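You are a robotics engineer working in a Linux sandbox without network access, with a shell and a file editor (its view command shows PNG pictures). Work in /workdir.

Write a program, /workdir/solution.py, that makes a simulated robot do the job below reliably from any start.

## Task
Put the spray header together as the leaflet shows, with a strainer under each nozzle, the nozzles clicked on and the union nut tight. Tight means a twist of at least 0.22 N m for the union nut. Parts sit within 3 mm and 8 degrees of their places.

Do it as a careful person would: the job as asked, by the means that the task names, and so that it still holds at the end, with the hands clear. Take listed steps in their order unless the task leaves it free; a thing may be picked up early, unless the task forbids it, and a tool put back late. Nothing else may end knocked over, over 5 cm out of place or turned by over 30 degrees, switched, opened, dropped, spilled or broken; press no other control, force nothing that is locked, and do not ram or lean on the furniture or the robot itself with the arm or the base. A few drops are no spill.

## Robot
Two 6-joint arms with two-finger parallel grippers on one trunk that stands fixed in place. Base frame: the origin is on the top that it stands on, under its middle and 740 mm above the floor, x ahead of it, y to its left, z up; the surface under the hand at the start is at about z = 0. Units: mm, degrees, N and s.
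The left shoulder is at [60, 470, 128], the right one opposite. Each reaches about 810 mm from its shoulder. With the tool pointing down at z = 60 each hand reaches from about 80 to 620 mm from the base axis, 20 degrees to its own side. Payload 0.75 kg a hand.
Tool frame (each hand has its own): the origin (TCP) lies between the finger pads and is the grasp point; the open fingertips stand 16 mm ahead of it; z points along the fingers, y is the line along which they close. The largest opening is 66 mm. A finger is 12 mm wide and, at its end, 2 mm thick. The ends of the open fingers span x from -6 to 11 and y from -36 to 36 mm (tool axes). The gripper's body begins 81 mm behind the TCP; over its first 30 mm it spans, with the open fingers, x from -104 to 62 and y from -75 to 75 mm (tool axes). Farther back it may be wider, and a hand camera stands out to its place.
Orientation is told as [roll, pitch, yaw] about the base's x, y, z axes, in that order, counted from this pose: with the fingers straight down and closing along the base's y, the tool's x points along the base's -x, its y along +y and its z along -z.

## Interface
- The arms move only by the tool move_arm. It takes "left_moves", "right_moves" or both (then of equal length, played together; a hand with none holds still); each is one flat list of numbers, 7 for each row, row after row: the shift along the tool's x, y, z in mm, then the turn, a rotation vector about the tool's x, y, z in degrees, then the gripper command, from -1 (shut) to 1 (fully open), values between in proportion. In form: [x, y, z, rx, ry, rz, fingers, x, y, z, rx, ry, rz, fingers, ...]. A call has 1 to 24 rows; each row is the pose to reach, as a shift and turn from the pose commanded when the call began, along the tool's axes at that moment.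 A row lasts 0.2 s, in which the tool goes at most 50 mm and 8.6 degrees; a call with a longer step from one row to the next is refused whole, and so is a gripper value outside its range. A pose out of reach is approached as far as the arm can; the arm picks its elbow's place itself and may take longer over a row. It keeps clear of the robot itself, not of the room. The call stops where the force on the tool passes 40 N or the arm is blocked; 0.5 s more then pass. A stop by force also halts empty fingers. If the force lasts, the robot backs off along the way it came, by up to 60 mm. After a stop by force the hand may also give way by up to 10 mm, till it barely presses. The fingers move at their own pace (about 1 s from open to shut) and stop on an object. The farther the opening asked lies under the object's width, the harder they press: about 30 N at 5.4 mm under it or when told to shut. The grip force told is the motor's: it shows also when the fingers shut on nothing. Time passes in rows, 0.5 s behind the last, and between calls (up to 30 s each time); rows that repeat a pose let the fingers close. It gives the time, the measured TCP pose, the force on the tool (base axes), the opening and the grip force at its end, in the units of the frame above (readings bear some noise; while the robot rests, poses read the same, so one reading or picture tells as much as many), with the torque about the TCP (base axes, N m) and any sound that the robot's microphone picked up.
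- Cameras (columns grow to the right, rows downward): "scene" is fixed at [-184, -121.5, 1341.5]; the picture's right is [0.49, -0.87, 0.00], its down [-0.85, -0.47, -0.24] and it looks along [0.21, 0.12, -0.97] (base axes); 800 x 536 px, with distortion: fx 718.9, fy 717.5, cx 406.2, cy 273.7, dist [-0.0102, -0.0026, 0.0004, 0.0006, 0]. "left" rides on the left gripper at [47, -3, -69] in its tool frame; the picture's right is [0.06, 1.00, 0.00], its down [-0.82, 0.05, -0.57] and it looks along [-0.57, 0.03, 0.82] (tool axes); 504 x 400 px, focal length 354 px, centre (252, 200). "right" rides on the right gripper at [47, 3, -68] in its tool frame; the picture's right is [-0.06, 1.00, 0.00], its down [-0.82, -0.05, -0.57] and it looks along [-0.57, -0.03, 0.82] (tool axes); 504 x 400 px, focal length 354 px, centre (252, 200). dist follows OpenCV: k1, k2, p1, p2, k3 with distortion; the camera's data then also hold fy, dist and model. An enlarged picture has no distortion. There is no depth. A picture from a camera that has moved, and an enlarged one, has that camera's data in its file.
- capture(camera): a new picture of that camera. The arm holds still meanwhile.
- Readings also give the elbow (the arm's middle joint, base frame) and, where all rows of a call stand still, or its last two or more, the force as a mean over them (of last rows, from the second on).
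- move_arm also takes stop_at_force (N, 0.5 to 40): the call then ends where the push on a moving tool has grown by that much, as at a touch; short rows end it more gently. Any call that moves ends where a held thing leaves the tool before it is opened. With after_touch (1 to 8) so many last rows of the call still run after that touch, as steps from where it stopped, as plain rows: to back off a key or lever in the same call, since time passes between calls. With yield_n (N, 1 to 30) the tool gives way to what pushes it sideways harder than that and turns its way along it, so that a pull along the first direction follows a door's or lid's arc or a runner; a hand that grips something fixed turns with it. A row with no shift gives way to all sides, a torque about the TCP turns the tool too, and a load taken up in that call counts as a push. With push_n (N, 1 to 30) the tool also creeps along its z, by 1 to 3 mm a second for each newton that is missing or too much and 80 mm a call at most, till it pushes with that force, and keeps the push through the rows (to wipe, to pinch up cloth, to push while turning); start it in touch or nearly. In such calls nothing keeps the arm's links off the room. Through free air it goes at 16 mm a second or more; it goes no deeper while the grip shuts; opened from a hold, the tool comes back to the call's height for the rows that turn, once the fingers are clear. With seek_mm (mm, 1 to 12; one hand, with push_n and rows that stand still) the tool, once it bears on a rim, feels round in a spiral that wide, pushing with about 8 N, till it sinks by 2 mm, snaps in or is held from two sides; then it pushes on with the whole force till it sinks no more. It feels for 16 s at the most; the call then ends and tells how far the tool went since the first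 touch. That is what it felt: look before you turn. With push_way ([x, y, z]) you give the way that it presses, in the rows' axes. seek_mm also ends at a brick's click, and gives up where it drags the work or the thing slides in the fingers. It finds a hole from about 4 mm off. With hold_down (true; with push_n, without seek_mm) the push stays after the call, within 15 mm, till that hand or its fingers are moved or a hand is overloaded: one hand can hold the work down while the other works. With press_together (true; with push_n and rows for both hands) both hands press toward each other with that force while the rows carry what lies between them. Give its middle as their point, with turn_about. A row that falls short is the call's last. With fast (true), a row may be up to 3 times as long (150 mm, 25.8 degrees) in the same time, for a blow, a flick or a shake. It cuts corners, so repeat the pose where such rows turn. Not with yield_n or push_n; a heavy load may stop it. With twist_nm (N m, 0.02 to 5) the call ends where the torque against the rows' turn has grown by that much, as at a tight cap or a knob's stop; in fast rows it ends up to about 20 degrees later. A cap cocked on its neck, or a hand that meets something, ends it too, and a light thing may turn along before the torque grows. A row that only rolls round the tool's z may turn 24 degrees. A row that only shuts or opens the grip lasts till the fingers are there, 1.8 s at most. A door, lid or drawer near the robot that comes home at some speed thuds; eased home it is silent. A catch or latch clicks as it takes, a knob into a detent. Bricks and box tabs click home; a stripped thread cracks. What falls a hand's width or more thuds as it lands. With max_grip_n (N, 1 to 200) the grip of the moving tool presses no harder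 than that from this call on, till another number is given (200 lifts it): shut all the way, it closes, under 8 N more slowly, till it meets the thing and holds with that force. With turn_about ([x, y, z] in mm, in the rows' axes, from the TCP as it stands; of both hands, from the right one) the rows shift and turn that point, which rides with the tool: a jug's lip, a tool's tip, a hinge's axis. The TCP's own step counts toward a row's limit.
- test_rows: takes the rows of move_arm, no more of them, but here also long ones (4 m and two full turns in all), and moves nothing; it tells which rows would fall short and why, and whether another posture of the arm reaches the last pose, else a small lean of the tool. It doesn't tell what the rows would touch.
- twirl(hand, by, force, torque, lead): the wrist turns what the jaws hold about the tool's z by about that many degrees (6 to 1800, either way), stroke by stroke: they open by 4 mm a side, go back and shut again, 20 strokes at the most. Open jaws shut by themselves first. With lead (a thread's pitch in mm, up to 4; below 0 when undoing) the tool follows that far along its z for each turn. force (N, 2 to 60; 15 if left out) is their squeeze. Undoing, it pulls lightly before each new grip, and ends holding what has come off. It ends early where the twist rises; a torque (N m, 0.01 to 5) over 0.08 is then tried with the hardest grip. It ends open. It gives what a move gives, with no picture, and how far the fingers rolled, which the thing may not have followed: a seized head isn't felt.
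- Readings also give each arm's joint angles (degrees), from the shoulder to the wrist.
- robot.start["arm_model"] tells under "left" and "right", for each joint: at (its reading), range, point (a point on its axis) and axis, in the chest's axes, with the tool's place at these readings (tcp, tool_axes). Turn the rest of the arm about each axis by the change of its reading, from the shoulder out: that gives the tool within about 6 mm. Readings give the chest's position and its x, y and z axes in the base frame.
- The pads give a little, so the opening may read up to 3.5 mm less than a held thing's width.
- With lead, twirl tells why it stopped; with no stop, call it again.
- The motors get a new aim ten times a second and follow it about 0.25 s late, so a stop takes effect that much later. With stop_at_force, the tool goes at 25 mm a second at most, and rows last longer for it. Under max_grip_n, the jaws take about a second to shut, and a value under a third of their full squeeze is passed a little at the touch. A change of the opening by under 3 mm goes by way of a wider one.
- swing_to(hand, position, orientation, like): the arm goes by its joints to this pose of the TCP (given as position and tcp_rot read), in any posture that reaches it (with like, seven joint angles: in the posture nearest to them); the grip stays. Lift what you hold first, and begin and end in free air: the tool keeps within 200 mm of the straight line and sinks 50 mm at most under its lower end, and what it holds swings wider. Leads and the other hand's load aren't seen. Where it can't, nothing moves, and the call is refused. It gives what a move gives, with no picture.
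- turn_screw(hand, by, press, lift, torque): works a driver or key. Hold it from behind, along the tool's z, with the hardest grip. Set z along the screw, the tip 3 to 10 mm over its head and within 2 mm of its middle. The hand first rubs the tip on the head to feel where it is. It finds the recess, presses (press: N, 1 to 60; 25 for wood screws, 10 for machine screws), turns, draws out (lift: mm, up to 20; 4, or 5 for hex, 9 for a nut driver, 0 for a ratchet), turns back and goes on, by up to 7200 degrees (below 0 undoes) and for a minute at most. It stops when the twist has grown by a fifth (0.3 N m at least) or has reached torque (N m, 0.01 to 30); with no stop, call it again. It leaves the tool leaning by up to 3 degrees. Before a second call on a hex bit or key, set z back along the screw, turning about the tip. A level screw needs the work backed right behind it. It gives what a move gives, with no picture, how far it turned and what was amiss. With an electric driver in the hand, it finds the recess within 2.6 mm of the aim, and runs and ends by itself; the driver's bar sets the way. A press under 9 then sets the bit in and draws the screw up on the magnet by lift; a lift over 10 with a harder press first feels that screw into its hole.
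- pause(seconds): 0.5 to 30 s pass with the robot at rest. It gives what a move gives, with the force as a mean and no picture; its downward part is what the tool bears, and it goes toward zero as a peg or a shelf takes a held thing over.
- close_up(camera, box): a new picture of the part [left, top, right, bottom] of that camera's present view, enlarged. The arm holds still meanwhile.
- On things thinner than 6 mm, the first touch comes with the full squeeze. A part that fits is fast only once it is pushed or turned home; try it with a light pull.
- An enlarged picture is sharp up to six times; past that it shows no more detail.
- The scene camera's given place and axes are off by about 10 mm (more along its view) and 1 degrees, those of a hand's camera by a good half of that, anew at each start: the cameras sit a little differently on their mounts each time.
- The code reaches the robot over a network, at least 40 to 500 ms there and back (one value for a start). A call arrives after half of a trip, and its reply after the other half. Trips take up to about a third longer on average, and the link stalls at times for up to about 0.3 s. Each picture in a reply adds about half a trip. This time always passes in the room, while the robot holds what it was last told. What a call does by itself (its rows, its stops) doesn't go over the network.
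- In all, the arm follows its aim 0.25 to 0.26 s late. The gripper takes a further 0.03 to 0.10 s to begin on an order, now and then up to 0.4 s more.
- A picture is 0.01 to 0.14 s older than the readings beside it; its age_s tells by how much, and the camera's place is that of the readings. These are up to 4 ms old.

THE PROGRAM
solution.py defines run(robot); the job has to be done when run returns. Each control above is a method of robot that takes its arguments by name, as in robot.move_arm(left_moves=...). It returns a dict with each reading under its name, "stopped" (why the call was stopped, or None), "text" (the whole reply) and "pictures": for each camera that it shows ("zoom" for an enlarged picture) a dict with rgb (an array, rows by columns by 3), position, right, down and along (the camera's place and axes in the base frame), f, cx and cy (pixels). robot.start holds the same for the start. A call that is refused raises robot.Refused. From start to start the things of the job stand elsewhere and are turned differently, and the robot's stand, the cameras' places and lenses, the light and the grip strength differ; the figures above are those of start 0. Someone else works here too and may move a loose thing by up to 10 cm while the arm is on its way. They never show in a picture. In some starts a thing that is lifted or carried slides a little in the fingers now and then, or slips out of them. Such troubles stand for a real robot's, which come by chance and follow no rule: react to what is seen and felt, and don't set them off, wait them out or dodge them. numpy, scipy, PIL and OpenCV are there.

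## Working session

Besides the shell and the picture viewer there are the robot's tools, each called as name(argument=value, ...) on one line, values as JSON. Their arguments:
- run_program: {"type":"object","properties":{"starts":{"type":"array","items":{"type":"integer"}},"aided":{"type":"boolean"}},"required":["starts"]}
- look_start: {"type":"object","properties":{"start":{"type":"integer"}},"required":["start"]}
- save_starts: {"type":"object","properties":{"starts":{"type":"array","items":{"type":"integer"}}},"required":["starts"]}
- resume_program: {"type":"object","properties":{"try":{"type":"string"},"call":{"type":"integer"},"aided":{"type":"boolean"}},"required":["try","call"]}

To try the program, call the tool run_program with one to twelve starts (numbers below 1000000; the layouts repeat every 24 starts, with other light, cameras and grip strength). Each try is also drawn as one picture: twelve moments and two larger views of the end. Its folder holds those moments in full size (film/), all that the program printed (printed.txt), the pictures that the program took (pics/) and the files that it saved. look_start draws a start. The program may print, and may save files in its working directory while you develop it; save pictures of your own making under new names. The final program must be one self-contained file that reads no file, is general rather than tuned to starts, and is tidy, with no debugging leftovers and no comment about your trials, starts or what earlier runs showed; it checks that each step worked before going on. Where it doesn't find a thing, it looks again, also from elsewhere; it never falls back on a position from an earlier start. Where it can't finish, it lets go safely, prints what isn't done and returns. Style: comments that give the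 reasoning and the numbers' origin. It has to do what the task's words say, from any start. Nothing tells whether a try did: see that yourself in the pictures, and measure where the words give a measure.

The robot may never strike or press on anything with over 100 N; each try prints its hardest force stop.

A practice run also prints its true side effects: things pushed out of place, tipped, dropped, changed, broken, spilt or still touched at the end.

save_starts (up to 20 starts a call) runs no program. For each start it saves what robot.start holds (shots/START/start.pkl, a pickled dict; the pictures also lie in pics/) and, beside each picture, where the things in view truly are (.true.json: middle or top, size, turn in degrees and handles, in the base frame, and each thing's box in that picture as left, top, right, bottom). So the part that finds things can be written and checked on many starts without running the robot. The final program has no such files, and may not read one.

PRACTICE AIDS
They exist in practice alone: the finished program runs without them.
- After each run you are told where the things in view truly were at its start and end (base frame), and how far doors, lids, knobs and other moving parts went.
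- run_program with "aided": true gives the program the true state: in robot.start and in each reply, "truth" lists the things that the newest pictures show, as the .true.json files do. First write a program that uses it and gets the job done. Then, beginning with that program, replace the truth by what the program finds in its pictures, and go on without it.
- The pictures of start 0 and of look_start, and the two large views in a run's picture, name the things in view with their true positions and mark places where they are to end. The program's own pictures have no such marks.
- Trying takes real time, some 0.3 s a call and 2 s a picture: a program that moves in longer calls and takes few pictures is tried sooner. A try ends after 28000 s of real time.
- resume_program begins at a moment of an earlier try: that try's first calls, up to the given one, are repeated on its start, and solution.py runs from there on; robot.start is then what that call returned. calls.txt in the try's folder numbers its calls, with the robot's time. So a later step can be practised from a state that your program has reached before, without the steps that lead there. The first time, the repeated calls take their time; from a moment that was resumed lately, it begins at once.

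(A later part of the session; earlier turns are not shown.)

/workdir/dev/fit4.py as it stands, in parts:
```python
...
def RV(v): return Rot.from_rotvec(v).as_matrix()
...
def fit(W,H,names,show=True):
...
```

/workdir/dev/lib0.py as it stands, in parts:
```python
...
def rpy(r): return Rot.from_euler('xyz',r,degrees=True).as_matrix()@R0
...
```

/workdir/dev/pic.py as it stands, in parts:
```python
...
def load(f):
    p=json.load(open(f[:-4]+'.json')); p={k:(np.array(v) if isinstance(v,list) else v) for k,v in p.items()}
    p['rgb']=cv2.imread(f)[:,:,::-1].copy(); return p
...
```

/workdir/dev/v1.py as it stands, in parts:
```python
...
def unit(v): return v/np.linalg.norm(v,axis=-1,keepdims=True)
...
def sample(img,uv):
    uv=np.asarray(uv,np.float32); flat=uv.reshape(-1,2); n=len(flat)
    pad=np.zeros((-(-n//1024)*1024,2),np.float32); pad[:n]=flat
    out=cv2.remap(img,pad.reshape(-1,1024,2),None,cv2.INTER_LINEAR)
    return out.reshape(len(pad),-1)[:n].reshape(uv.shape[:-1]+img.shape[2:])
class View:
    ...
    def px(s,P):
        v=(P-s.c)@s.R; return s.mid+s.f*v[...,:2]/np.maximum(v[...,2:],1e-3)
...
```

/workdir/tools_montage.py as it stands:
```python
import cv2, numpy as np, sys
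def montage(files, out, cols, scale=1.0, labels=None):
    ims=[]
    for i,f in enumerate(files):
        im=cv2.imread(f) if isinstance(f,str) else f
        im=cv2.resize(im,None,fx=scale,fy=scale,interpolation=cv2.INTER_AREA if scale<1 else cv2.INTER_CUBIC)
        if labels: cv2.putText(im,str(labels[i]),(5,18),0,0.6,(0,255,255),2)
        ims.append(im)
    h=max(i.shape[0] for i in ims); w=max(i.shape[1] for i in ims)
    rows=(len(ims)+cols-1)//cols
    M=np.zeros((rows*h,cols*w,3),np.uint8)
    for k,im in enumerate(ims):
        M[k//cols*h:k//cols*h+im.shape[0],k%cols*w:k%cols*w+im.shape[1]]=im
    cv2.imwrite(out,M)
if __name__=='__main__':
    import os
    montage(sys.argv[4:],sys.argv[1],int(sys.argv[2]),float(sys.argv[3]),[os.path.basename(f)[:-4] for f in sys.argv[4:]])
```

View /workdir/tmp/m.png

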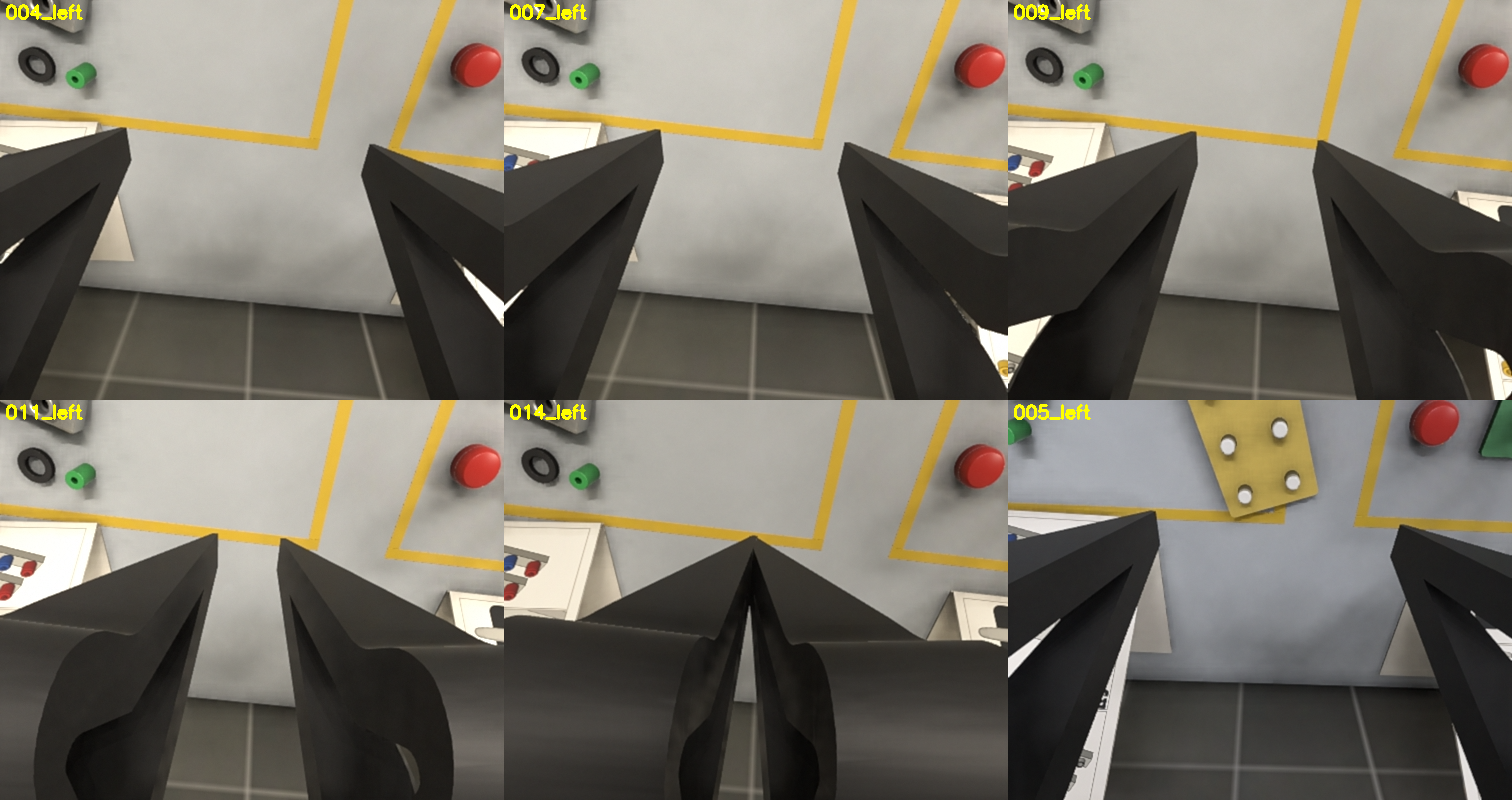

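```bash
cd /workdir && cat dev/fit2.py | head -60 && cat dev/fit3.py | head -50 && python - <<'E'
import cv2,numpy as np
a=cv2.imread('runs/007_start0/pics/009_left.png')[110:230,150:360]
cv2.imwrite('tmp/m.png',cv2.resize((np.clip(a/255.,0,1)**0.5*255).astype('u1'),None,fx=6,fy=6,interpolation=cv2.INTER_CUBIC))
E
```

```text
import sys; sys.path.insert(0,'dev')
from fit1 import *
def skew(v): return np.array([[0,-v[2],v[1]],[v[2],0,-v[0]],[-v[1],v[0],0]])
def rv(v): return cv2.Rodrigues(np.asarray(v,float))[0]
def prep(run):
    V,H,S=pickle.load(open(run+'/det.pkl','rb'))
    L=pickle.load(open(run+'/log.pkl','rb'))
    for h in('left','right'):
        K=Kin(S['arm_model'][h],np.array([0,0,128.])); prev=None; sg=np.zeros(6); hist={}
        for name,k,o in L:
            if h+'_joint angles' in o:
                q=np.array(o[h+'_joint angles'])[IDX]
                if prev is not None: sg=np.clip(sg+(q-prev)/0.3,-1,1)
                prev=q; hist[o['time']]=sg.copy()
        for v in V:
            if v['h']!=h: continue
            p=load(v['f']); v['p']=p; rd=v['rd']
            v['tp']=np.array(rd[h+'_position']); v['tR']=rpy(rd[h+'_tcp_rot'])
            q=K.ik(v['tp'],v['tR'],np.array(rd[h+'_joint angles'])[IDX]); v['q']=q
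            pp,R,J=K.fk(q,True); v['J']=J; v['sg']=hist[rd['time']]
            v['cR']=camR(p); v['cp']=p['position']; v['K']=K
            el=np.array(rd[h+'_elbow']); wr=pp-R[:,2]*200; com=pp-R[:,2]*110+R[:,0]*0
            def tq(c,upto): 
                t=np.array([ (J[:3,i]+np.cross(J[3:,i],c-pp))[2]*-1 for i in range(6)])/1000; t[upto:]=0; return t
            v['tau']=9.81*(0.8*tq((el+K.pt[1])/2,2)+0.9*tq((el+wr)/2,3)+1.0*tq(com,6))
    return V,H,S
def campose(v,x):
    dq=np.radians(x[:6]+x[12:18]*v['tau']+x[18:24]*v['sg']+x[30:36]*np.sin(np.radians(v['q']))+x[36:42]*np.cos(np.radians(v['q'])))
    K=v['K']; p0,R0_=K.fk(v['q']); p1,R1=K.fk(v['q']+np.degrees(dq))
    D=R1@R0_.T
    cp=p1+D@(v['cp']-p0)+R1@x[6:9]; cR=D@v['cR']@rv(np.radians(x[9:12]))
    B=rv(np.radians(x[27:30])); o=K.pt[0]
    return B@(cp-o)+o+x[24:27],B@cR,B@(p1-o)+o+x[24:27],B@R1
def fit(V,H,sig,geo=True,verbose=True):
    obs=[[(i,u) for i,s,u in v['det'] if s>0.6] for v in V]
    def res(x,raw=False):
        g=dict(a=62+x[-4],b=118+x[-3],w=42+x[-2],hp=34+x[-1]); F=feats(g)@rv([0,0,np.radians(H['yaw']+x[-5])]).T+np.r_[np.array(H['centre'][:2])+x[-7:-5],0]
        out=[]
        for v,ob in zip(V,obs):
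            cp,cR,_,_=campose(v,x)
            r=[]
            for i,u in ob:
                c=cR.T@(F[i]-cp); r.append((np.array([252,200])+353.8*c[:2]/c[2]-u)*c[2]/353.8)
            out.append(np.array(r).reshape(-1,2))
        if raw: return out
        return np.concatenate(out).ravel()
    act=sig>0
    x=np.zeros(len(sig))
    for sc in (10,2,0.6):
        def f(y):
            x[act]=y; r=res(x); r=np.sign(r)*sc*np.sqrt(np.log1p((r/sc)**2))
            return np.r_[r/0.4,y/sig[act]]
        o=least_squares(f,x[act],max_nfev=8); x[act]=o.x
    r=res(x,True); a=np.abs(np.concatenate(r))
    if verbose:
        print(' med',np.median(a,0),'p90',np.percentile(a,90,axis=0),'cost',round(o.cost))
        for nm,k in (('off',0),('he',6),('comp',12),('bl',18),('base',24),('sin',30),('cos',36)):
            if act[k:k+6].any(): print('   ',nm,x[k:k+6])
        print('    hdr',x[-7:])
    return x,r
import sys; sys.path[:0]=['dev','.']
from fit2 import *
import v1
from scipy.optimize import least_squares
def fit(V,H,sig,x):
    def res(x):
        g=dict(a=62+x[-4],b=118+x[-3],w=42+x[-2],hp=34+x[-1]); F=feats(g)@rv([0,0,np.radians(H['yaw']+x[-5])]).T+np.r_[np.array(H['centre'][:2])+x[-7:-5],0]
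        out=[]
        for v in V:
            if not v['ob']: continue
            cp,cR,_,_=campose(v,x); c=(F[[o[0] for o in v['ob']]]-cp)@cR
            out.append((np.array([251.5,199.5])+353.8*c[:,:2]/c[:,2:]-[o[1] for o in v['ob']])*c[:,2:]/353.8)
        return np.concatenate(out)
    act=sig>0; x=x*act
    def f(y):
        x[act]=y; r=res(x).ravel(); sc=0.3; r=np.sign(r)*sc*np.sqrt(np.log1p((r/sc)**2))
        return np.r_[r/0.12,y/sig[act]]
    o=least_squares(f,x[act],max_nfev=12); x[act]=o.x
    a=np.abs(res(x)); sd=np.zeros(len(x)); sd[act]=np.sqrt(np.diag(np.linalg.inv(o.jac.T@o.jac)))
    print(' n',len(a),'med',np.median(a,0),'p90',np.percentile(a,90,axis=0),'cost',round(o.cost))
    for nm,k in (('off',0),('he',6),('comp',12),('bl',18),('base',24),('sin',30),('cos',36)):
        if act[k:k+6].any(): print('   ',nm,x[k:k+6],'+-',sd[k:k+6])
    print('    hdr',x[-7:]); return x
def measure(W,H,x,half):
    g=dict(a=62+x[-4],b=118+x[-3],w=42+x[-2],hp=34+x[-1]); F=feats(g)@rv([0,0,np.radians(H['yaw']+x[-5])]).T+np.r_[np.array(H['centre'][:2])+x[-7:-5],0]
    for v in W:
        cp,cR,_,_=campose(v,x); w=v1.View(v['p'],cp,cR); w.free[v['mask']]=0; v['ob']=[]
        for i,P in enumerate(F):
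            u=w.px(P)
            if not(0<u[0]<504 and 0<u[1]<400): continue
            d=P-cp
            if np.hypot(*d[:2])>1.1*abs(d[2]): continue
            c,s,vis=v1.locate(w,v1.PORT if i<8 else v1.INLET,P,half)
            if s>0.45 and vis>0.9: v['ob'].append((i,w.px(c),s))
if __name__=='__main__':
  import fit2
  for run in sys.argv[1:]:
    V,H,S=prep(run)
    for h in('left','right'):
        W=[v for v in V if v['h']==h][:36]
        sig0=np.r_[[3]*6,[5]*3,[1]*3,[0]*30,.3,.3,.3,.01,.01,.01,2]
        x,r=fit2.fit(W,H,sig0,verbose=False); measure(W,H,x,3); x=fit(W,H,sig0,x); measure(W,H,x,1.5)
        pickle.dump((W,H,S,x),open(f'{run}/meas_{h}.pkl','wb'))
        for name in ('off','geo','comp','bl'):
            sig=sig0.copy()
            if name=='geo': sig[-4:-1]=1
            if name in('comp','bl'): sig[12:18]=[0,.2,.2,1,1,0]
            if name=='bl': sig[18:24]=0.5
            print(run,h,name); fit(W,H,sig,x)
```

View /workdir/tmp/m.png

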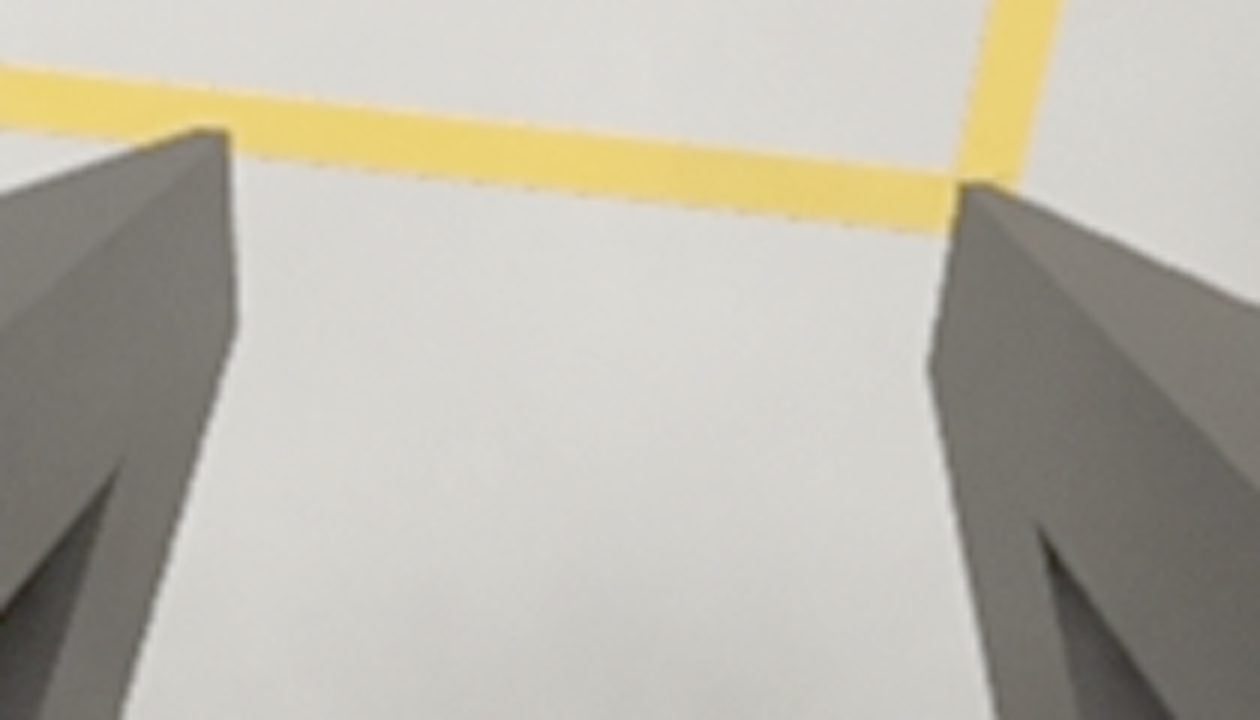

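```bash
cd /workdir && cat > dev/fing.py <<'E'
import sys; sys.path[:0]=['dev','.']
from fit4 import *
import v1,glob
np.set_printoptions(precision=2,suppress=True,linewidth=200)
def line(g,a,b):
    a=np.array(a,float);b=np.array(b,float)
    for it in range(3):
        t=(b-a)/np.linalg.norm(b-a); n=np.array([-t[1],t[0]]); L=np.linalg.norm(b-a)
        s=np.arange(3,L-3,1.); o=np.arange(-4,4.01,.25)
        I=v1.sample(g,a+s[:,None,None]*t+o[None,:,None]*n); G=np.abs(np.diff(I,axis=1))**3
        e=(G*(o[1:]-.125)).sum(1)/G.sum(1); c=np.polyfit(s,e,1)
        a,b=a+n*c[1],b+n*(c[1]+c[0]*L)
    return np.cross(np.r_[a,1],np.r_[b,1])
def X(l,m): p=np.cross(l,m); return p[:2]/p[2]
for run in ('runs/007_start0','runs/007_start3'):
    L=pickle.load(open(run+'/log.pkl','rb'))
    for h in('left','right'):
        W,H,S,x=pickle.load(open(f'{run}/meas_{h}.pkl','rb'))
        Xc,_,_,_=fit(W,H,['off','he','her','hdr','sin','cos'],False)
        fs=sorted(glob.glob(f'{run}/pics/*_{h}.png'))[1:5]; ws=[];rd=None
        for nm,k,o in L:
            if h+'_gripper_width' in o: rd=o
            if nm=='capture' and k['camera']==h: ws.append(rd)
        rays=[]
        for f,rd in zip(fs,ws):
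            p=load(f); g=np.log(p['rgb'].astype('f4').mean(2)+20); w=rd[h+'_gripper_width']
            R=rpy(rd[h+'_tcp_rot']); c=R.T@(p['position']-rd[h+'_position']); cR=R.T@np.c_[p['right'],p['down'],p['along']]
            c0=c; c=c+Xc['he']; cR=cR@RV(np.radians(Xc['her']))
            m=(p['rgb'].max(2)<105).astype('u1'); m=cv2.morphologyEx(m,cv2.MORPH_OPEN,np.ones((2,2)))
            n,lab=cv2.connectedComponents(m)
            v=v1.View(p,c,cR)
            for sg in(-1,1):
                best=None; 
                P=np.array([[8,sg*(w/2+1.5),14],[8,sg*w/2,14],[-1,sg*w/2,14],[-3,sg*(w/2+1),-2],[10,sg*(w/2+9),2]]); u=v.px(P)
                # corner = topmost point of finger blob near the guess
                l=lab[int(u[2,1]+12),int(u[2,0]+sg*16)]; ys,xs=np.nonzero(lab==l); k=(abs(xs-u[1,0])<25)&(abs(ys-u[1,1])<25)
                j=np.argmin(ys[k]+0.6*sg*xs[k]); u=u-u[1]+[xs[k][j],ys[k][j]]
                tip=line(g,u[1],u[2]); inner=line(g,u[2],u[2]+[sg*14,55]); 
                D=X(tip,inner); 
                rays.append((w,sg,u[1].copy(),D,tip,inner,v))
        def res(y):
            r=[]
            for w,sg,C,D,tip,inner,v in rays:
                y0=y[3]+sg*(w/2+y[4])
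                r+=list((v.px(np.array([y[0],y0,y[2]]))-C)*0.3)+list(v.px(np.array([y[1],y0,y[2]]))-D)
                u=v.px(np.array([y[5],y0+sg*y[6],y[2]-15])); r.append((inner@np.r_[u,1])/np.hypot(*inner[:2]))
            return np.array(r+[y[6]*.1])
        o=least_squares(res,[8,-1,14,0,0,-3,0]); print(run,h,'c0',c0,'he',Xc['he'],'x1,x2,z,y0,d,x15,y15',o.x,'rms',o.fun.std(),[r[0] for r in rays[::2]])
E
python dev/fing.py
```

```text
   ['sin', 'cos'] med [0.18 0.22] p90 [0.46 0.67] cost 612
runs/007_start0 left c0 [ 46.9   -3.22 -68.99] he [2.51 1.58 2.09] x1,x2,z,y0,d,x15,y15 [ 5.1  -4.84 26.73 -0.22  1.33 -4.84 -0.45] rms 2.1741472632083156 [66.4, 49.9, 32.9, 17.0]
   ['sin', 'cos'] med [0.19 0.16] p90 [0.65 0.49] cost 464
runs/007_start0 right c0 [ 47.34   2.25 -68.02] he [ 7.   -2.99 -6.39] x1,x2,z,y0,d,x15,y15 [ 5.94 -4.26 16.66 -0.58  1.06 -4.21 -0.13] rms 1.521499397921234 [66.2, 50.2, 32.9, 16.9]
   ['sin', 'cos'] med [0.11 0.2 ] p90 [0.36 0.48] cost 421
runs/007_start3 left c0 [ 47.1   -2.64 -68.59] he [-1.12 -4.16 -3.73] x1,x2,z,y0,d,x15,y15 [ 8.8  -0.84 17.06 -0.62 -0.1  -8.7   2.56] rms 1.0435587852590393 [65.9, 50.0, 32.9, 16.0]
   ['sin', 'cos'] med [0.13 0.13] p90 [0.32 0.32] cost 324
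runs/007_start3 right c0 [ 47.04   2.25 -67.91] he [-0.34 -2.02  1.58] x1,x2,z,y0,d,x15,y15 [ 8.25 -1.57 21.01 -0.5  -0.09 -7.08  1.55] rms 0.771431829487605 [66.1, 50.2, 33.0, 17.1]
```

```bash
cd /workdir && cat > dev/fing2.py <<'E'
import sys; sys.path[:0]=['dev','.']
from fit4 import *
import v1,glob
from tools_montage import montage
np.set_printoptions(precision=2,suppress=True,linewidth=200)
ims=[]
def poly(y,w,sg):
    x1,x2,z,y0,d,xi,yi,xo,yo,t=y; a=y0+sg*(w/2+d)
    return np.array([[x1+xo,a+sg*(t+yo),z-15],[x1,a+sg*t,z],[x1,a,z],[x2,a,z],[x2+xi,a+sg*yi,z-15]])
for run in ('runs/007_start0','runs/007_start3'):
    L=pickle.load(open(run+'/log.pkl','rb'))
    for h in('left','right'):
        W,H,S,x=pickle.load(open(f'{run}/meas_{h}.pkl','rb'))
        Xc,_,_,_=fit(W,H,['off','he','her','hdr','sin','cos'],False)
        fs=sorted(glob.glob(f'{run}/pics/*_{h}.png'))[1:5]; ws=[];rd=None
        for nm,k,o in L:
            if h+'_gripper_width' in o: rd=o
            if nm=='capture' and k['camera']==h: ws.append(rd)
        D=[]
        for f,rd in zip(fs,ws):
            p=load(f); g=np.log(p['rgb'].astype('f4').mean(2)+20); w=rd[h+'_gripper_width']
            R=rpy(rd[h+'_tcp_rot']); c=R.T@(p['position']-rd[h+'_position']); cR=R.T@np.c_[p['right'],p['down'],p['along']]
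            c=c+Xc['he']; cR=cR@RV(np.radians(Xc['her'])); D.append((v1.View(p,c,cR),cv2.GaussianBlur(g,(0,0),.7),w))
        y=np.array([8.5,-1.2,{'0left':25,'0right':16,'3left':17,'3right':21}[run[-1]+h],0,0,-5,0,5,9,1.5])
        for rng in (12,8,4,3,2):
            ob=[]
            for v,g,w in D:
                for sg in(-1,1):
                    u=v.px(poly(y,w,sg))
                    for k in (0,1,2,3):
                        a,b=u[k],u[k+1]; Ln=np.linalg.norm(b-a); t=(b-a)/Ln; n=np.array([-t[1],t[0]])*sg
                        s=np.arange(2,Ln-1.9,2.) if k!=1 else np.array([Ln/2]); o=np.arange(-rng,rng+.01,.25)
                        I=v1.sample(g,a+s[:,None,None]*t+o[None,:,None]*n); G=np.maximum(np.diff(I,axis=1),0)**4+1e-20
                        e=(G*(o[1:]-.125)).sum(1)/G.sum(1)
                        ob.append((v,w,sg,k,a+s[:,None]*t+e[:,None]*n))
            def res(y):
                r=[]
                for v,w,sg,k,pts in ob:
                    u=v.px(poly(y,w,sg)); t=v1.unit(u[k+1]-u[k]); r.append((pts-u[k])@[-t[1],t[0]])
                return np.r_[np.concatenate(r),y[6]*3,(y[7]-5)*.3]
            o=least_squares(res,y,loss='soft_l1',f_scale=.3); y=o.x
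        print(run,h,'he',Xc['he'],'x1,x2,z,y0,d,xi,yi,xo,yo,t',y,'med',np.median(abs(o.fun)))
        for v,g,w in D[::2]:
            im=cv2.resize(v.rgb[90:250,90:420,::-1],None,fx=2.4,fy=2.4,interpolation=cv2.INTER_CUBIC)
            for sg in(-1,1): cv2.polylines(im,[(((v.px(poly(y,w,sg))-[90,90]+.5)*2.4-.5)*16).astype('i4')],False,(0,0,255),1,cv2.LINE_AA,4)
            ims.append(im)
montage(ims,'tmp/m.png',2)
E
python dev/fing2.py | grep -v cost
```

```text
Traceback (most recent call last):
  File "/workdir/dev/fing2.py", line 33, in <module>
    I=v1.sample(g,a+s[:,None,None]*t+o[None,:,None]*n); G=np.maximum(np.diff(I,axis=1),0)**4+1e-20
  File "/workdir/dev/v1.py", line 8, in sample
    out=cv2.remap(img,pad.reshape(-1,1024,2),None,cv2.INTER_LINEAR)
cv2.error: OpenCV(4.12.0) /io/opencv/modules/imgproc/src/imgwarp.cpp:1703: error: (-215:Assertion failed) !_map1.empty() in function 'remap'
```

View /workdir/tmp/m.png

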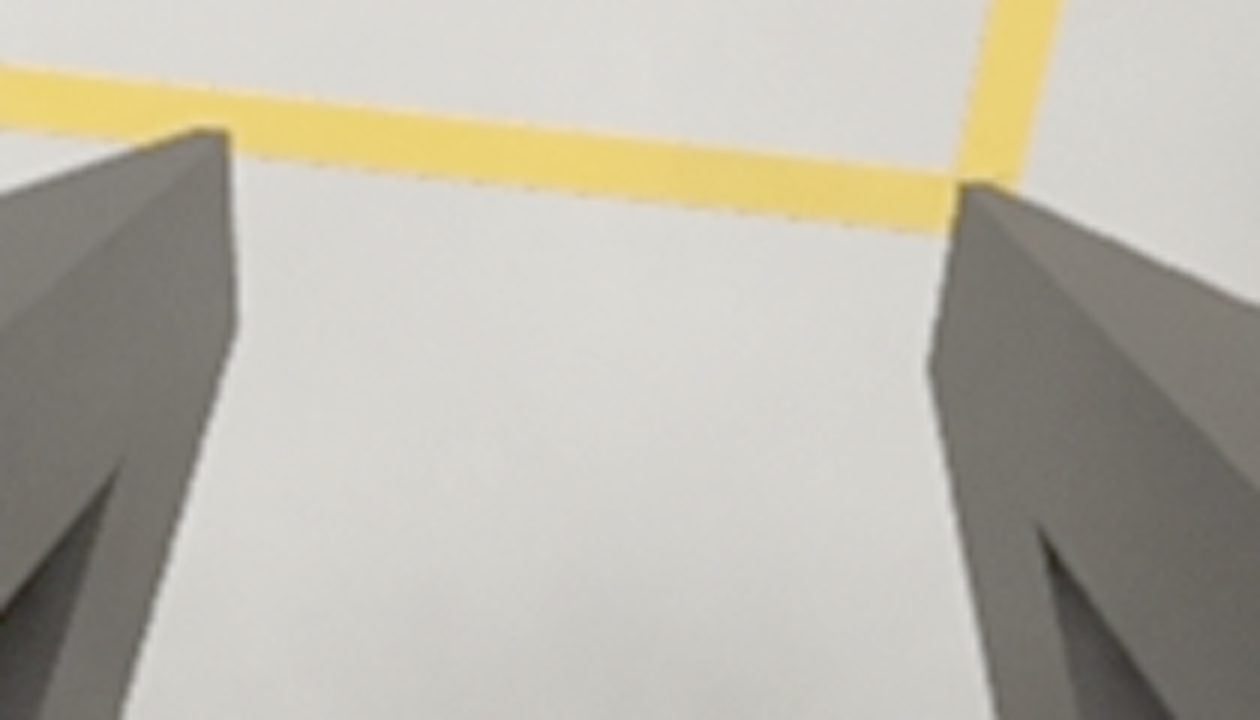

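```bash
cd /workdir && python - <<'E'
s=open('dev/fing2.py').read()
s=s.replace("for k in (0,1,2,3):","for k in (0,2,3):").replace("y[6]*3,(y[7]-5)*.3]","y[6]*3,(y[7]-5)*.3,(y[9]-1.5)*10]")
s=s.replace("y=np.array([8.5,-1.2,{'0left':25,'0right':16,'3left':17,'3right':21}[run[-1]+h],0,0,-5,0,5,9,1.5])","y=np.array([*{'0left':(6,-4,25),'0right':(6.5,-3.5,16),'3left':(8.8,-.8,17),'3right':(8.3,-1.5,21)}[run[-1]+h],-.5,0,-5,0,5,9,1.5])")
s=s.replace("return np.r_[np.concatenate(r),","return np.r_[np.concatenate(r),*[(v.px(poly(y,w,sg))[2]-C)[1]*3 for v,w,sg,C in tops],")
s=s.replace("ob=[]\n","ob=[];tops=[]\n").replace("                    for k in (0,2,3):","""                    o=np.arange(-rng,rng+.01,.25); m=(u[1]+u[2])/2; I=v1.sample(g,m+o[:,None]*[0,-1.]); G=np.maximum(np.diff(I),0)**4+1e-20; tops.append((v,w,sg,m+[0,-(G*(o[1:]-.125)).sum()/G.sum()]))
                    for k in (0,2,3):""")
open('dev/fing2.py','w').write(s)
E
python dev/fing2.py | grep -v cost
```

```text
runs/007_start0 left he [2.51 1.58 2.09] x1,x2,z,y0,d,xi,yi,xo,yo,t [ 7.82 -2.23 21.9  -0.45  0.15 -5.15  1.44  2.26  8.72  1.5 ] med 0.47697270791620966
runs/007_start0 right he [ 7.   -2.99 -6.39] x1,x2,z,y0,d,xi,yi,xo,yo,t [ 8.37 -1.55 12.84 -0.51  0.12 -5.24  1.42  3.71  5.2   1.49] med 0.2155071579096573
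runs/007_start3 left he [-1.12 -4.16 -3.73] x1,x2,z,y0,d,xi,yi,xo,yo,t [ 9.38 -0.47 16.48 -0.67 -0.29 -9.09  3.03 -1.17 19.31  1.52] med 0.6979692034036828
runs/007_start3 right he [-0.34 -2.02  1.58] x1,x2,z,y0,d,xi,yi,xo,yo,t [ 8.51 -1.55 20.69 -0.48 -0.11 -5.65  1.61  2.19  8.93  1.53] med 0.24970681680581225
```

View /workdir/tmp/m.png

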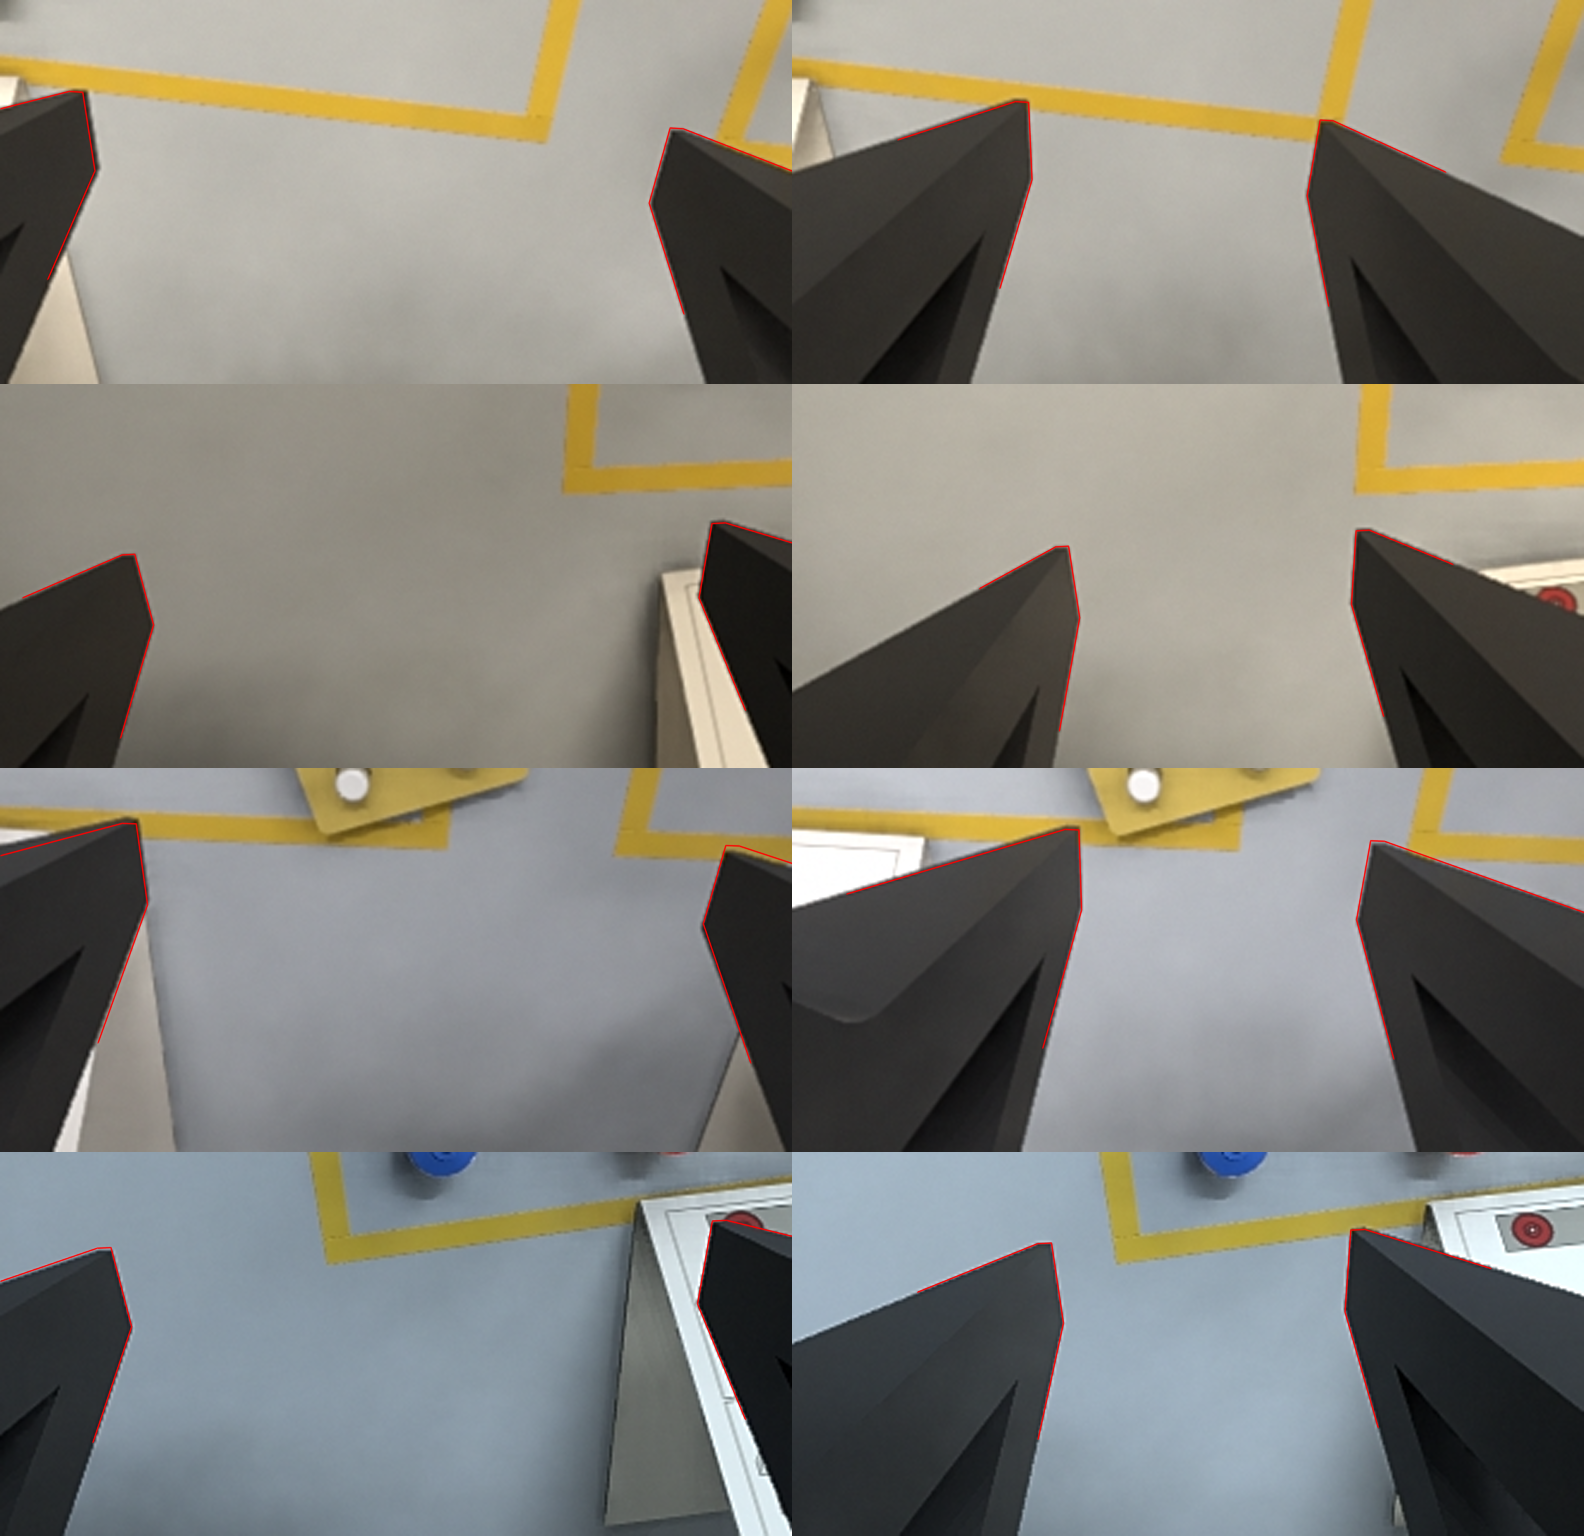

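```bash
cd /workdir && cat dev/a2.py; python - <<'E'
import pickle,json,glob,numpy as np
s=pickle.load(open('shots/0/start.pkl','rb'))
print(s['arm_model']['left']); print([k for k in s]); print({k:(v if k!='rgb' else 0) for k,v in s['pictures']['left'].items()})
print(json.load(open(glob.glob('shots/0/pics/*scene.true.json')[0]))if 0 else '')
E
ls shots/0 shots/0/pics
```

```text
import pickle,sys; sys.path.insert(0,'dev')
from kin import *
from scipy.optimize import least_squares
np.set_printoptions(precision=2,suppress=True,linewidth=200)
for run in sys.argv[1:]:
  L=pickle.load(open(run+'/log.pkl','rb'))
  s=L[0][2]
  for h in ('right','left'):
    K=Kin(s['arm_model'][h],np.array([0,0,128.]))
    Cp=np.array(s[h+'_position']); CR=R0.copy(); D=[]; qp=np.array(s[h+'_joint angles'])[IDX]
    for n,(name,k,o) in enumerate(L):
        if name=='move_arm' and h+'_moves' in k:
            r=np.array(k[h+'_moves'][-7:]); Cp=Cp+CR@r[:3]; CR=CR@Rot.from_rotvec(r[3:6],degrees=True).as_matrix()
            q=np.array(o[h+'_joint angles'])[IDX]
            qm=K.ik(np.array(o[h+'_position']),rpy(o[h+'_tcp_rot']),q)
            qc=K.ik(Cp,CR,q); pp,R,J=K.fk(qm,True)
            el=np.array(o[h+'_elbow']); wr=pp-R[:,2]*200; com=pp-R[:,2]*110
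            def tq(c,upto): 
                t=np.array([ (J[:3,i]+np.cross(J[3:,i],c-pp))[2]*-1 for i in range(6)])/1000; t[upto:]=0; return t
            tau=9.81*(0.8*tq((el+K.pt[1])/2,2)+0.9*tq((el+wr)/2,3)+1.0*tq(com,6))
            D.append((qc-qm,qm-qp,tau,np.degrees(np.linalg.inv(J)[:,:3]))); qp=qm
    E,dq,tau,Ji=[np.array(a) for a in zip(*D)]
    big=abs(dq)>0.5
    def res(x):
        return np.where(big,E+Ji@x[:3]-x[3:9]*np.sign(dq)-x[9:15]*tau-x[15:21]*abs(tau)*np.sign(dq),0)
    o=least_squares(lambda x:np.r_[res(x).ravel(),x[9:]*.1],np.zeros(21),loss='soft_l1',f_scale=0.1); x=o.x; r=res(x)
    print(run,h,'C0',x[:3],'band',x[3:9],'sag',x[9:15],'band/tau',x[15:21]); print('   rms',np.sqrt((r**2).sum(0)/big.sum(0)),'tau',tau.mean(0),tau.std(0))
    if '0' in run[-1] and h=='right':
        for e,d,j,t in zip(E,dq,Ji,tau): print(e+j@x[:3],d,t[1:3])
{'at': [36.6, -10.55, 0.0, 91.88, -0.06, 99.39, 36.48], 'range': [[-175.0, 175.0], [-104.0, 70.0], [0.0, 0.0], [2.0, 178.0], [-175.0, 175.0], [-105.0, 126.0], [-175.0, 175.0]], 'point': [[60.0, 470.0, -48.0], [60.0, 470.0, 0.0], [60.0, 470.0, 0.0], [62.9, 467.8, 305.9], [221.6, 350.0, 336.0], [301.0, 291.0, 351.1], [300.0, 291.9, 246.3]], 'axis': [[0.0, 0.0, -1.0], [0.5962, 0.8028, 0.0], [0.0, 0.0, 0.0], [0.5962, 0.8028, 0.0], [-0.7936, 0.5894, -0.1507], [0.5961, 0.8029, 0.001], [0.0095, -0.0083, 0.9999]], 'slides': [False, False, False, False, False, False, False], 'tcp': [299.2, 292.7, 151.3], 'tool_axes': [[-1.0, 0.0012, 0.0088], [0.0013, 1.0, 0.0083], [-0.0088, 0.0083, -0.9999]]}
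['stopped', 'text', 'time', 'left_position', 'left_tcp_rot', 'left_wrist_force', 'left_moment', 'left_gripper_width', 'left_finger_force', 'left_joint angles', 'left_elbow', 'right_position', 'right_tcp_rot', 'right_wrist_force', 'right_moment', 'right_gripper_width', 'right_finger_force', 'right_joint angles', 'right_elbow', 'chest position', 'chest axes', 'pictures', 'arm_model']
{'position': array([252.9, 289.2, 348.6]), 'right': array([-0.0575,  0.9983,  0.0083]), 'down': array([0.8212, 0.0426, 0.5692]), 'along': array([ 0.5678,  0.0396, -0.8221]), 'f': 353.8, 'cx': 252.0, 'cy': 200.0, 'age_s': 0.11, 'rgb': 0}

shots/0:
pics
start.pkl

shots/0/pics:
000_left.json
000_left.png
000_left.true.json
000_right.json
000_right.png
000_right.true.json
000_scene.json
000_scene.png
000_scene.true.json
```

```bash
cd /workdir && python dev/a2.py runs/007_start0 runs/007_start3 | grep -v '^\[' ; python - <<'E'
import json,glob,numpy as np
print(json.dumps(json.load(open('shots/0/pics/000_scene.true.json')))[:900])
for s in range(24):
    T={}
    for f in glob.glob(f'shots/{s}/pics/*.true.json'):
        d=json.load(open(f)); d=d if isinstance(d,list) else d.get('things',d)
        for t in d: T[(t['name'],tuple(t['centre']))]=t
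    r=[(round(np.hypot(c[0]-60,abs(c[1])-470)),n[:8],c[:2]) for n,c in T]
    p=[(round(np.hypot(c[0],c[1])),n[:8],c[:2]) for n,c in T]
    print(s,min(r),min(p),max((c[0],n[:8],c[1]) for n,c in T))
E
```

```text
runs/007_start0 right C0 [0.66 0.31 5.97] band [0.12 0.14 1.31 0.09 0.27 0.25] sag [-0.   -0.05 -0.17 -0.21  0.02  0.  ] band/tau [-0.    0.08 -0.2   0.34 -0.39  0.  ]
   rms [0.12 0.23 0.4  0.16 0.32 0.2 ] tau [ 0.    7.63  4.19 -0.   -0.01  0.  ] [0.   1.87 0.06 0.03 0.03 0.  ]
runs/007_start0 left C0 [-0.17  7.38  2.5 ] band [ 0.17  0.33 -1.86  0.15  0.14  0.27] sag [ 0.   -0.21  0.06  0.22  3.71 -0.  ] band/tau [ 0.    0.06  0.57 -0.42  1.52 -0.  ]
   rms [0.34 0.94 1.53 0.21 0.87 0.42] tau [ 0.    6.1   4.07 -0.   -0.01 -0.  ] [0.   1.56 0.14 0.03 0.03 0.  ]
runs/007_start3 right C0 [ 0.35 -2.26  6.66] band [0.1  0.13 6.58 0.07 0.34 0.31] sag [-0.   -0.11 -0.06 -1.    0.55 -0.  ] band/tau [-0.    0.09 -1.47 -0.03 -3.95  0.  ]
   rms [0.24 0.31 0.5  0.16 0.29 0.29] tau [ 0.    7.26  4.18  0.    0.01 -0.  ] [0.   1.78 0.07 0.04 0.03 0.  ]
runs/007_start3 left C0 [-0.05  0.64  5.08] band [ 0.15 -0.01  1.37  0.12  0.26  0.28] sag [-0.   -0.13 -0.11 -0.02  1.22 -0.  ] band/tau [ 0.    0.11 -0.2   1.15 -0.46 -0.  ]
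   rms [0.17 0.24 0.45 0.18 0.3  0.24] tau [ 0.    6.48  4.13 -0.    0.01 -0.  ] [0.   1.48 0.1  0.03 0.03 0.  ]
{"time_s": 0.0, "things": [{"name": "spray header", "centre": [203.0, 62.0, 20.0], "size": [280.0, 114.0, 40.0], "yaw": -108.0, "tilt": 0, "foot_top_z": [0.0, 40.0], "box": [346, 163, 485, 303]}, {"name": "jet strainer", "centre": [61.0, 302.0, 16.0], "size": [12.0, 12.0, 24.0], "yaw": 111.0, "tilt": 0, "foot_top_z": [4.0, 28.0], "box": [268, 228, 275, 237]}, {"name": "jet strainer", "centre": [103.0, 318.0, 16.0], "size": [12.0, 12.0, 24.0], "yaw": 111.0, "tilt": 0, "foot_top_z": [4.0, 28.0], "box": [273, 207, 280, 215]}, {"name": "jet strainer", "centre": [144.0, 333.0, 16.0], "size": [12.0, 12.0, 24.0], "yaw": 111.0, "tilt": 0, "foot_top_z": [4.0, 28.0], "box": [277, 186, 284, 195]}, {"name": "jet strainer", "centre": [185.0, 349.0, 16.0], "size": [12.0, 12.0, 24.0], "yaw": 111.0, "tilt": 0, "foot_top_z": [4.0, 28.0], "box": [281, 166, 288, 174]}, {"name": "jet strainer", "centre": [7
0 (158, 'jet stra', (103.0, 318.0)) (199, 'red nozz', (148.0, -133.0)) (352.0, 'hose tai', 63.0)
1 (153, 'jet stra', (191.0, 390.0)) (103, 'red nozz', (52.0, -89.0)) (374.0, 'flow res', 187.0)
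2 (124, 'jet stra', (68.0, 346.0)) (90, 'red nozz', (90.0, 7.0)) (341.0, 'hose tai', 44.0)
3 (223, 'jet stra', (214.0, 309.0)) (97, 'red nozz', (76.0, -61.0)) (353.0, 'jet stra', 310.0)
4 (134, 'blue noz', (82.0, -338.0)) (149, 'jet stra', (98.0, 112.0)) (354.0, 'flow res', -29.0)
5 (120, 'jet stra', (141.0, 382.0)) (155, 'blue noz', (140.0, -66.0)) (357.0, 'flow res', 196.0)
6 (157, 'jet stra', (205.0, 410.0)) (162, 'red nozz', (139.0, -83.0)) (349.0, 'flow res', 179.0)
7 (182, 'jet stra', (219.0, 382.0)) (152, 'red nozz', (118.0, -96.0)) (367.0, 'flow res', 190.0)
8 (206, 'jet stra', (234.0, 359.0)) (227, 'spray he', (203.0, 102.0)) (373.0, 'jet stra', 345.0)
9 (149, 'jet stra', (86.0, 323.0)) (127, 'red nozz', (38.0, -121.0)) (369.0, 'sealing ', 108.0)
10 (162, 'blue noz', (111.0, -316.0)) (202, 'red nozz', (16.0, -201.0)) (354.0, 'jet stra', 154.0)
11 (178, 'jet stra', (191.0, 349.0)) (102, 'red nozz', (84.0, -58.0)) (328.0, 'jet stra', 327.0)
12 (135, 'jet stra', (178.0, 405.0)) (111, 'red nozz', (68.0, -88.0)) (364.0, 'hose tai', 61.0)
13 (141, 'jet stra', (111.0, 339.0)) (169, 'red nozz', (126.0, -113.0)) (345.0, 'blue noz', -119.0)
14 (154, 'jet stra', (151.0, 346.0)) (123, 'red nozz', (93.0, -80.0)) (352.0, 'hose tai', 46.0)
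15 (149, 'jet stra', (184.0, 387.0)) (184, 'red nozz', (129.0, -131.0)) (352.0, 'flow res', 241.0)
16 (132, 'jet stra', (93.0, 342.0)) (117, 'red nozz', (115.0, -21.0)) (355.0, 'flow res', 208.0)
17 (204, 'jet stra', (154.0, 289.0)) (121, 'red nozz', (21.0, -119.0)) (373.0, 'flow res', 174.0)
18 (134, 'jet stra', (155.0, 375.0)) (95, 'red nozz', (94.0, -13.0)) (360.0, 'hose tai', 66.0)
19 (124, 'jet stra', (97.0, 352.0)) (171, 'red nozz', (128.0, -113.0)) (352.0, 'hose tai', 61.0)
20 (124, 'jet stra', (99.0, 352.0)) (173, 'red nozz', (101.0, -141.0)) (347.0, 'sealing ', 119.0)
21 (158, 'jet stra', (200.0, 396.0)) (155, 'red nozz', (109.0, -110.0)) (389.0, 'sealing ', 72.0)
22 (132, 'jet stra', (169.0, 396.0)) (123, 'red nozz', (54.0, -110.0)) (360.0, 'flow res', 196.0)
23 (212, 'jet stra', (238.0, 355.0)) (187, 'red nozz', (154.0, -106.0)) (382.0, 'flow res', 137.0)
```

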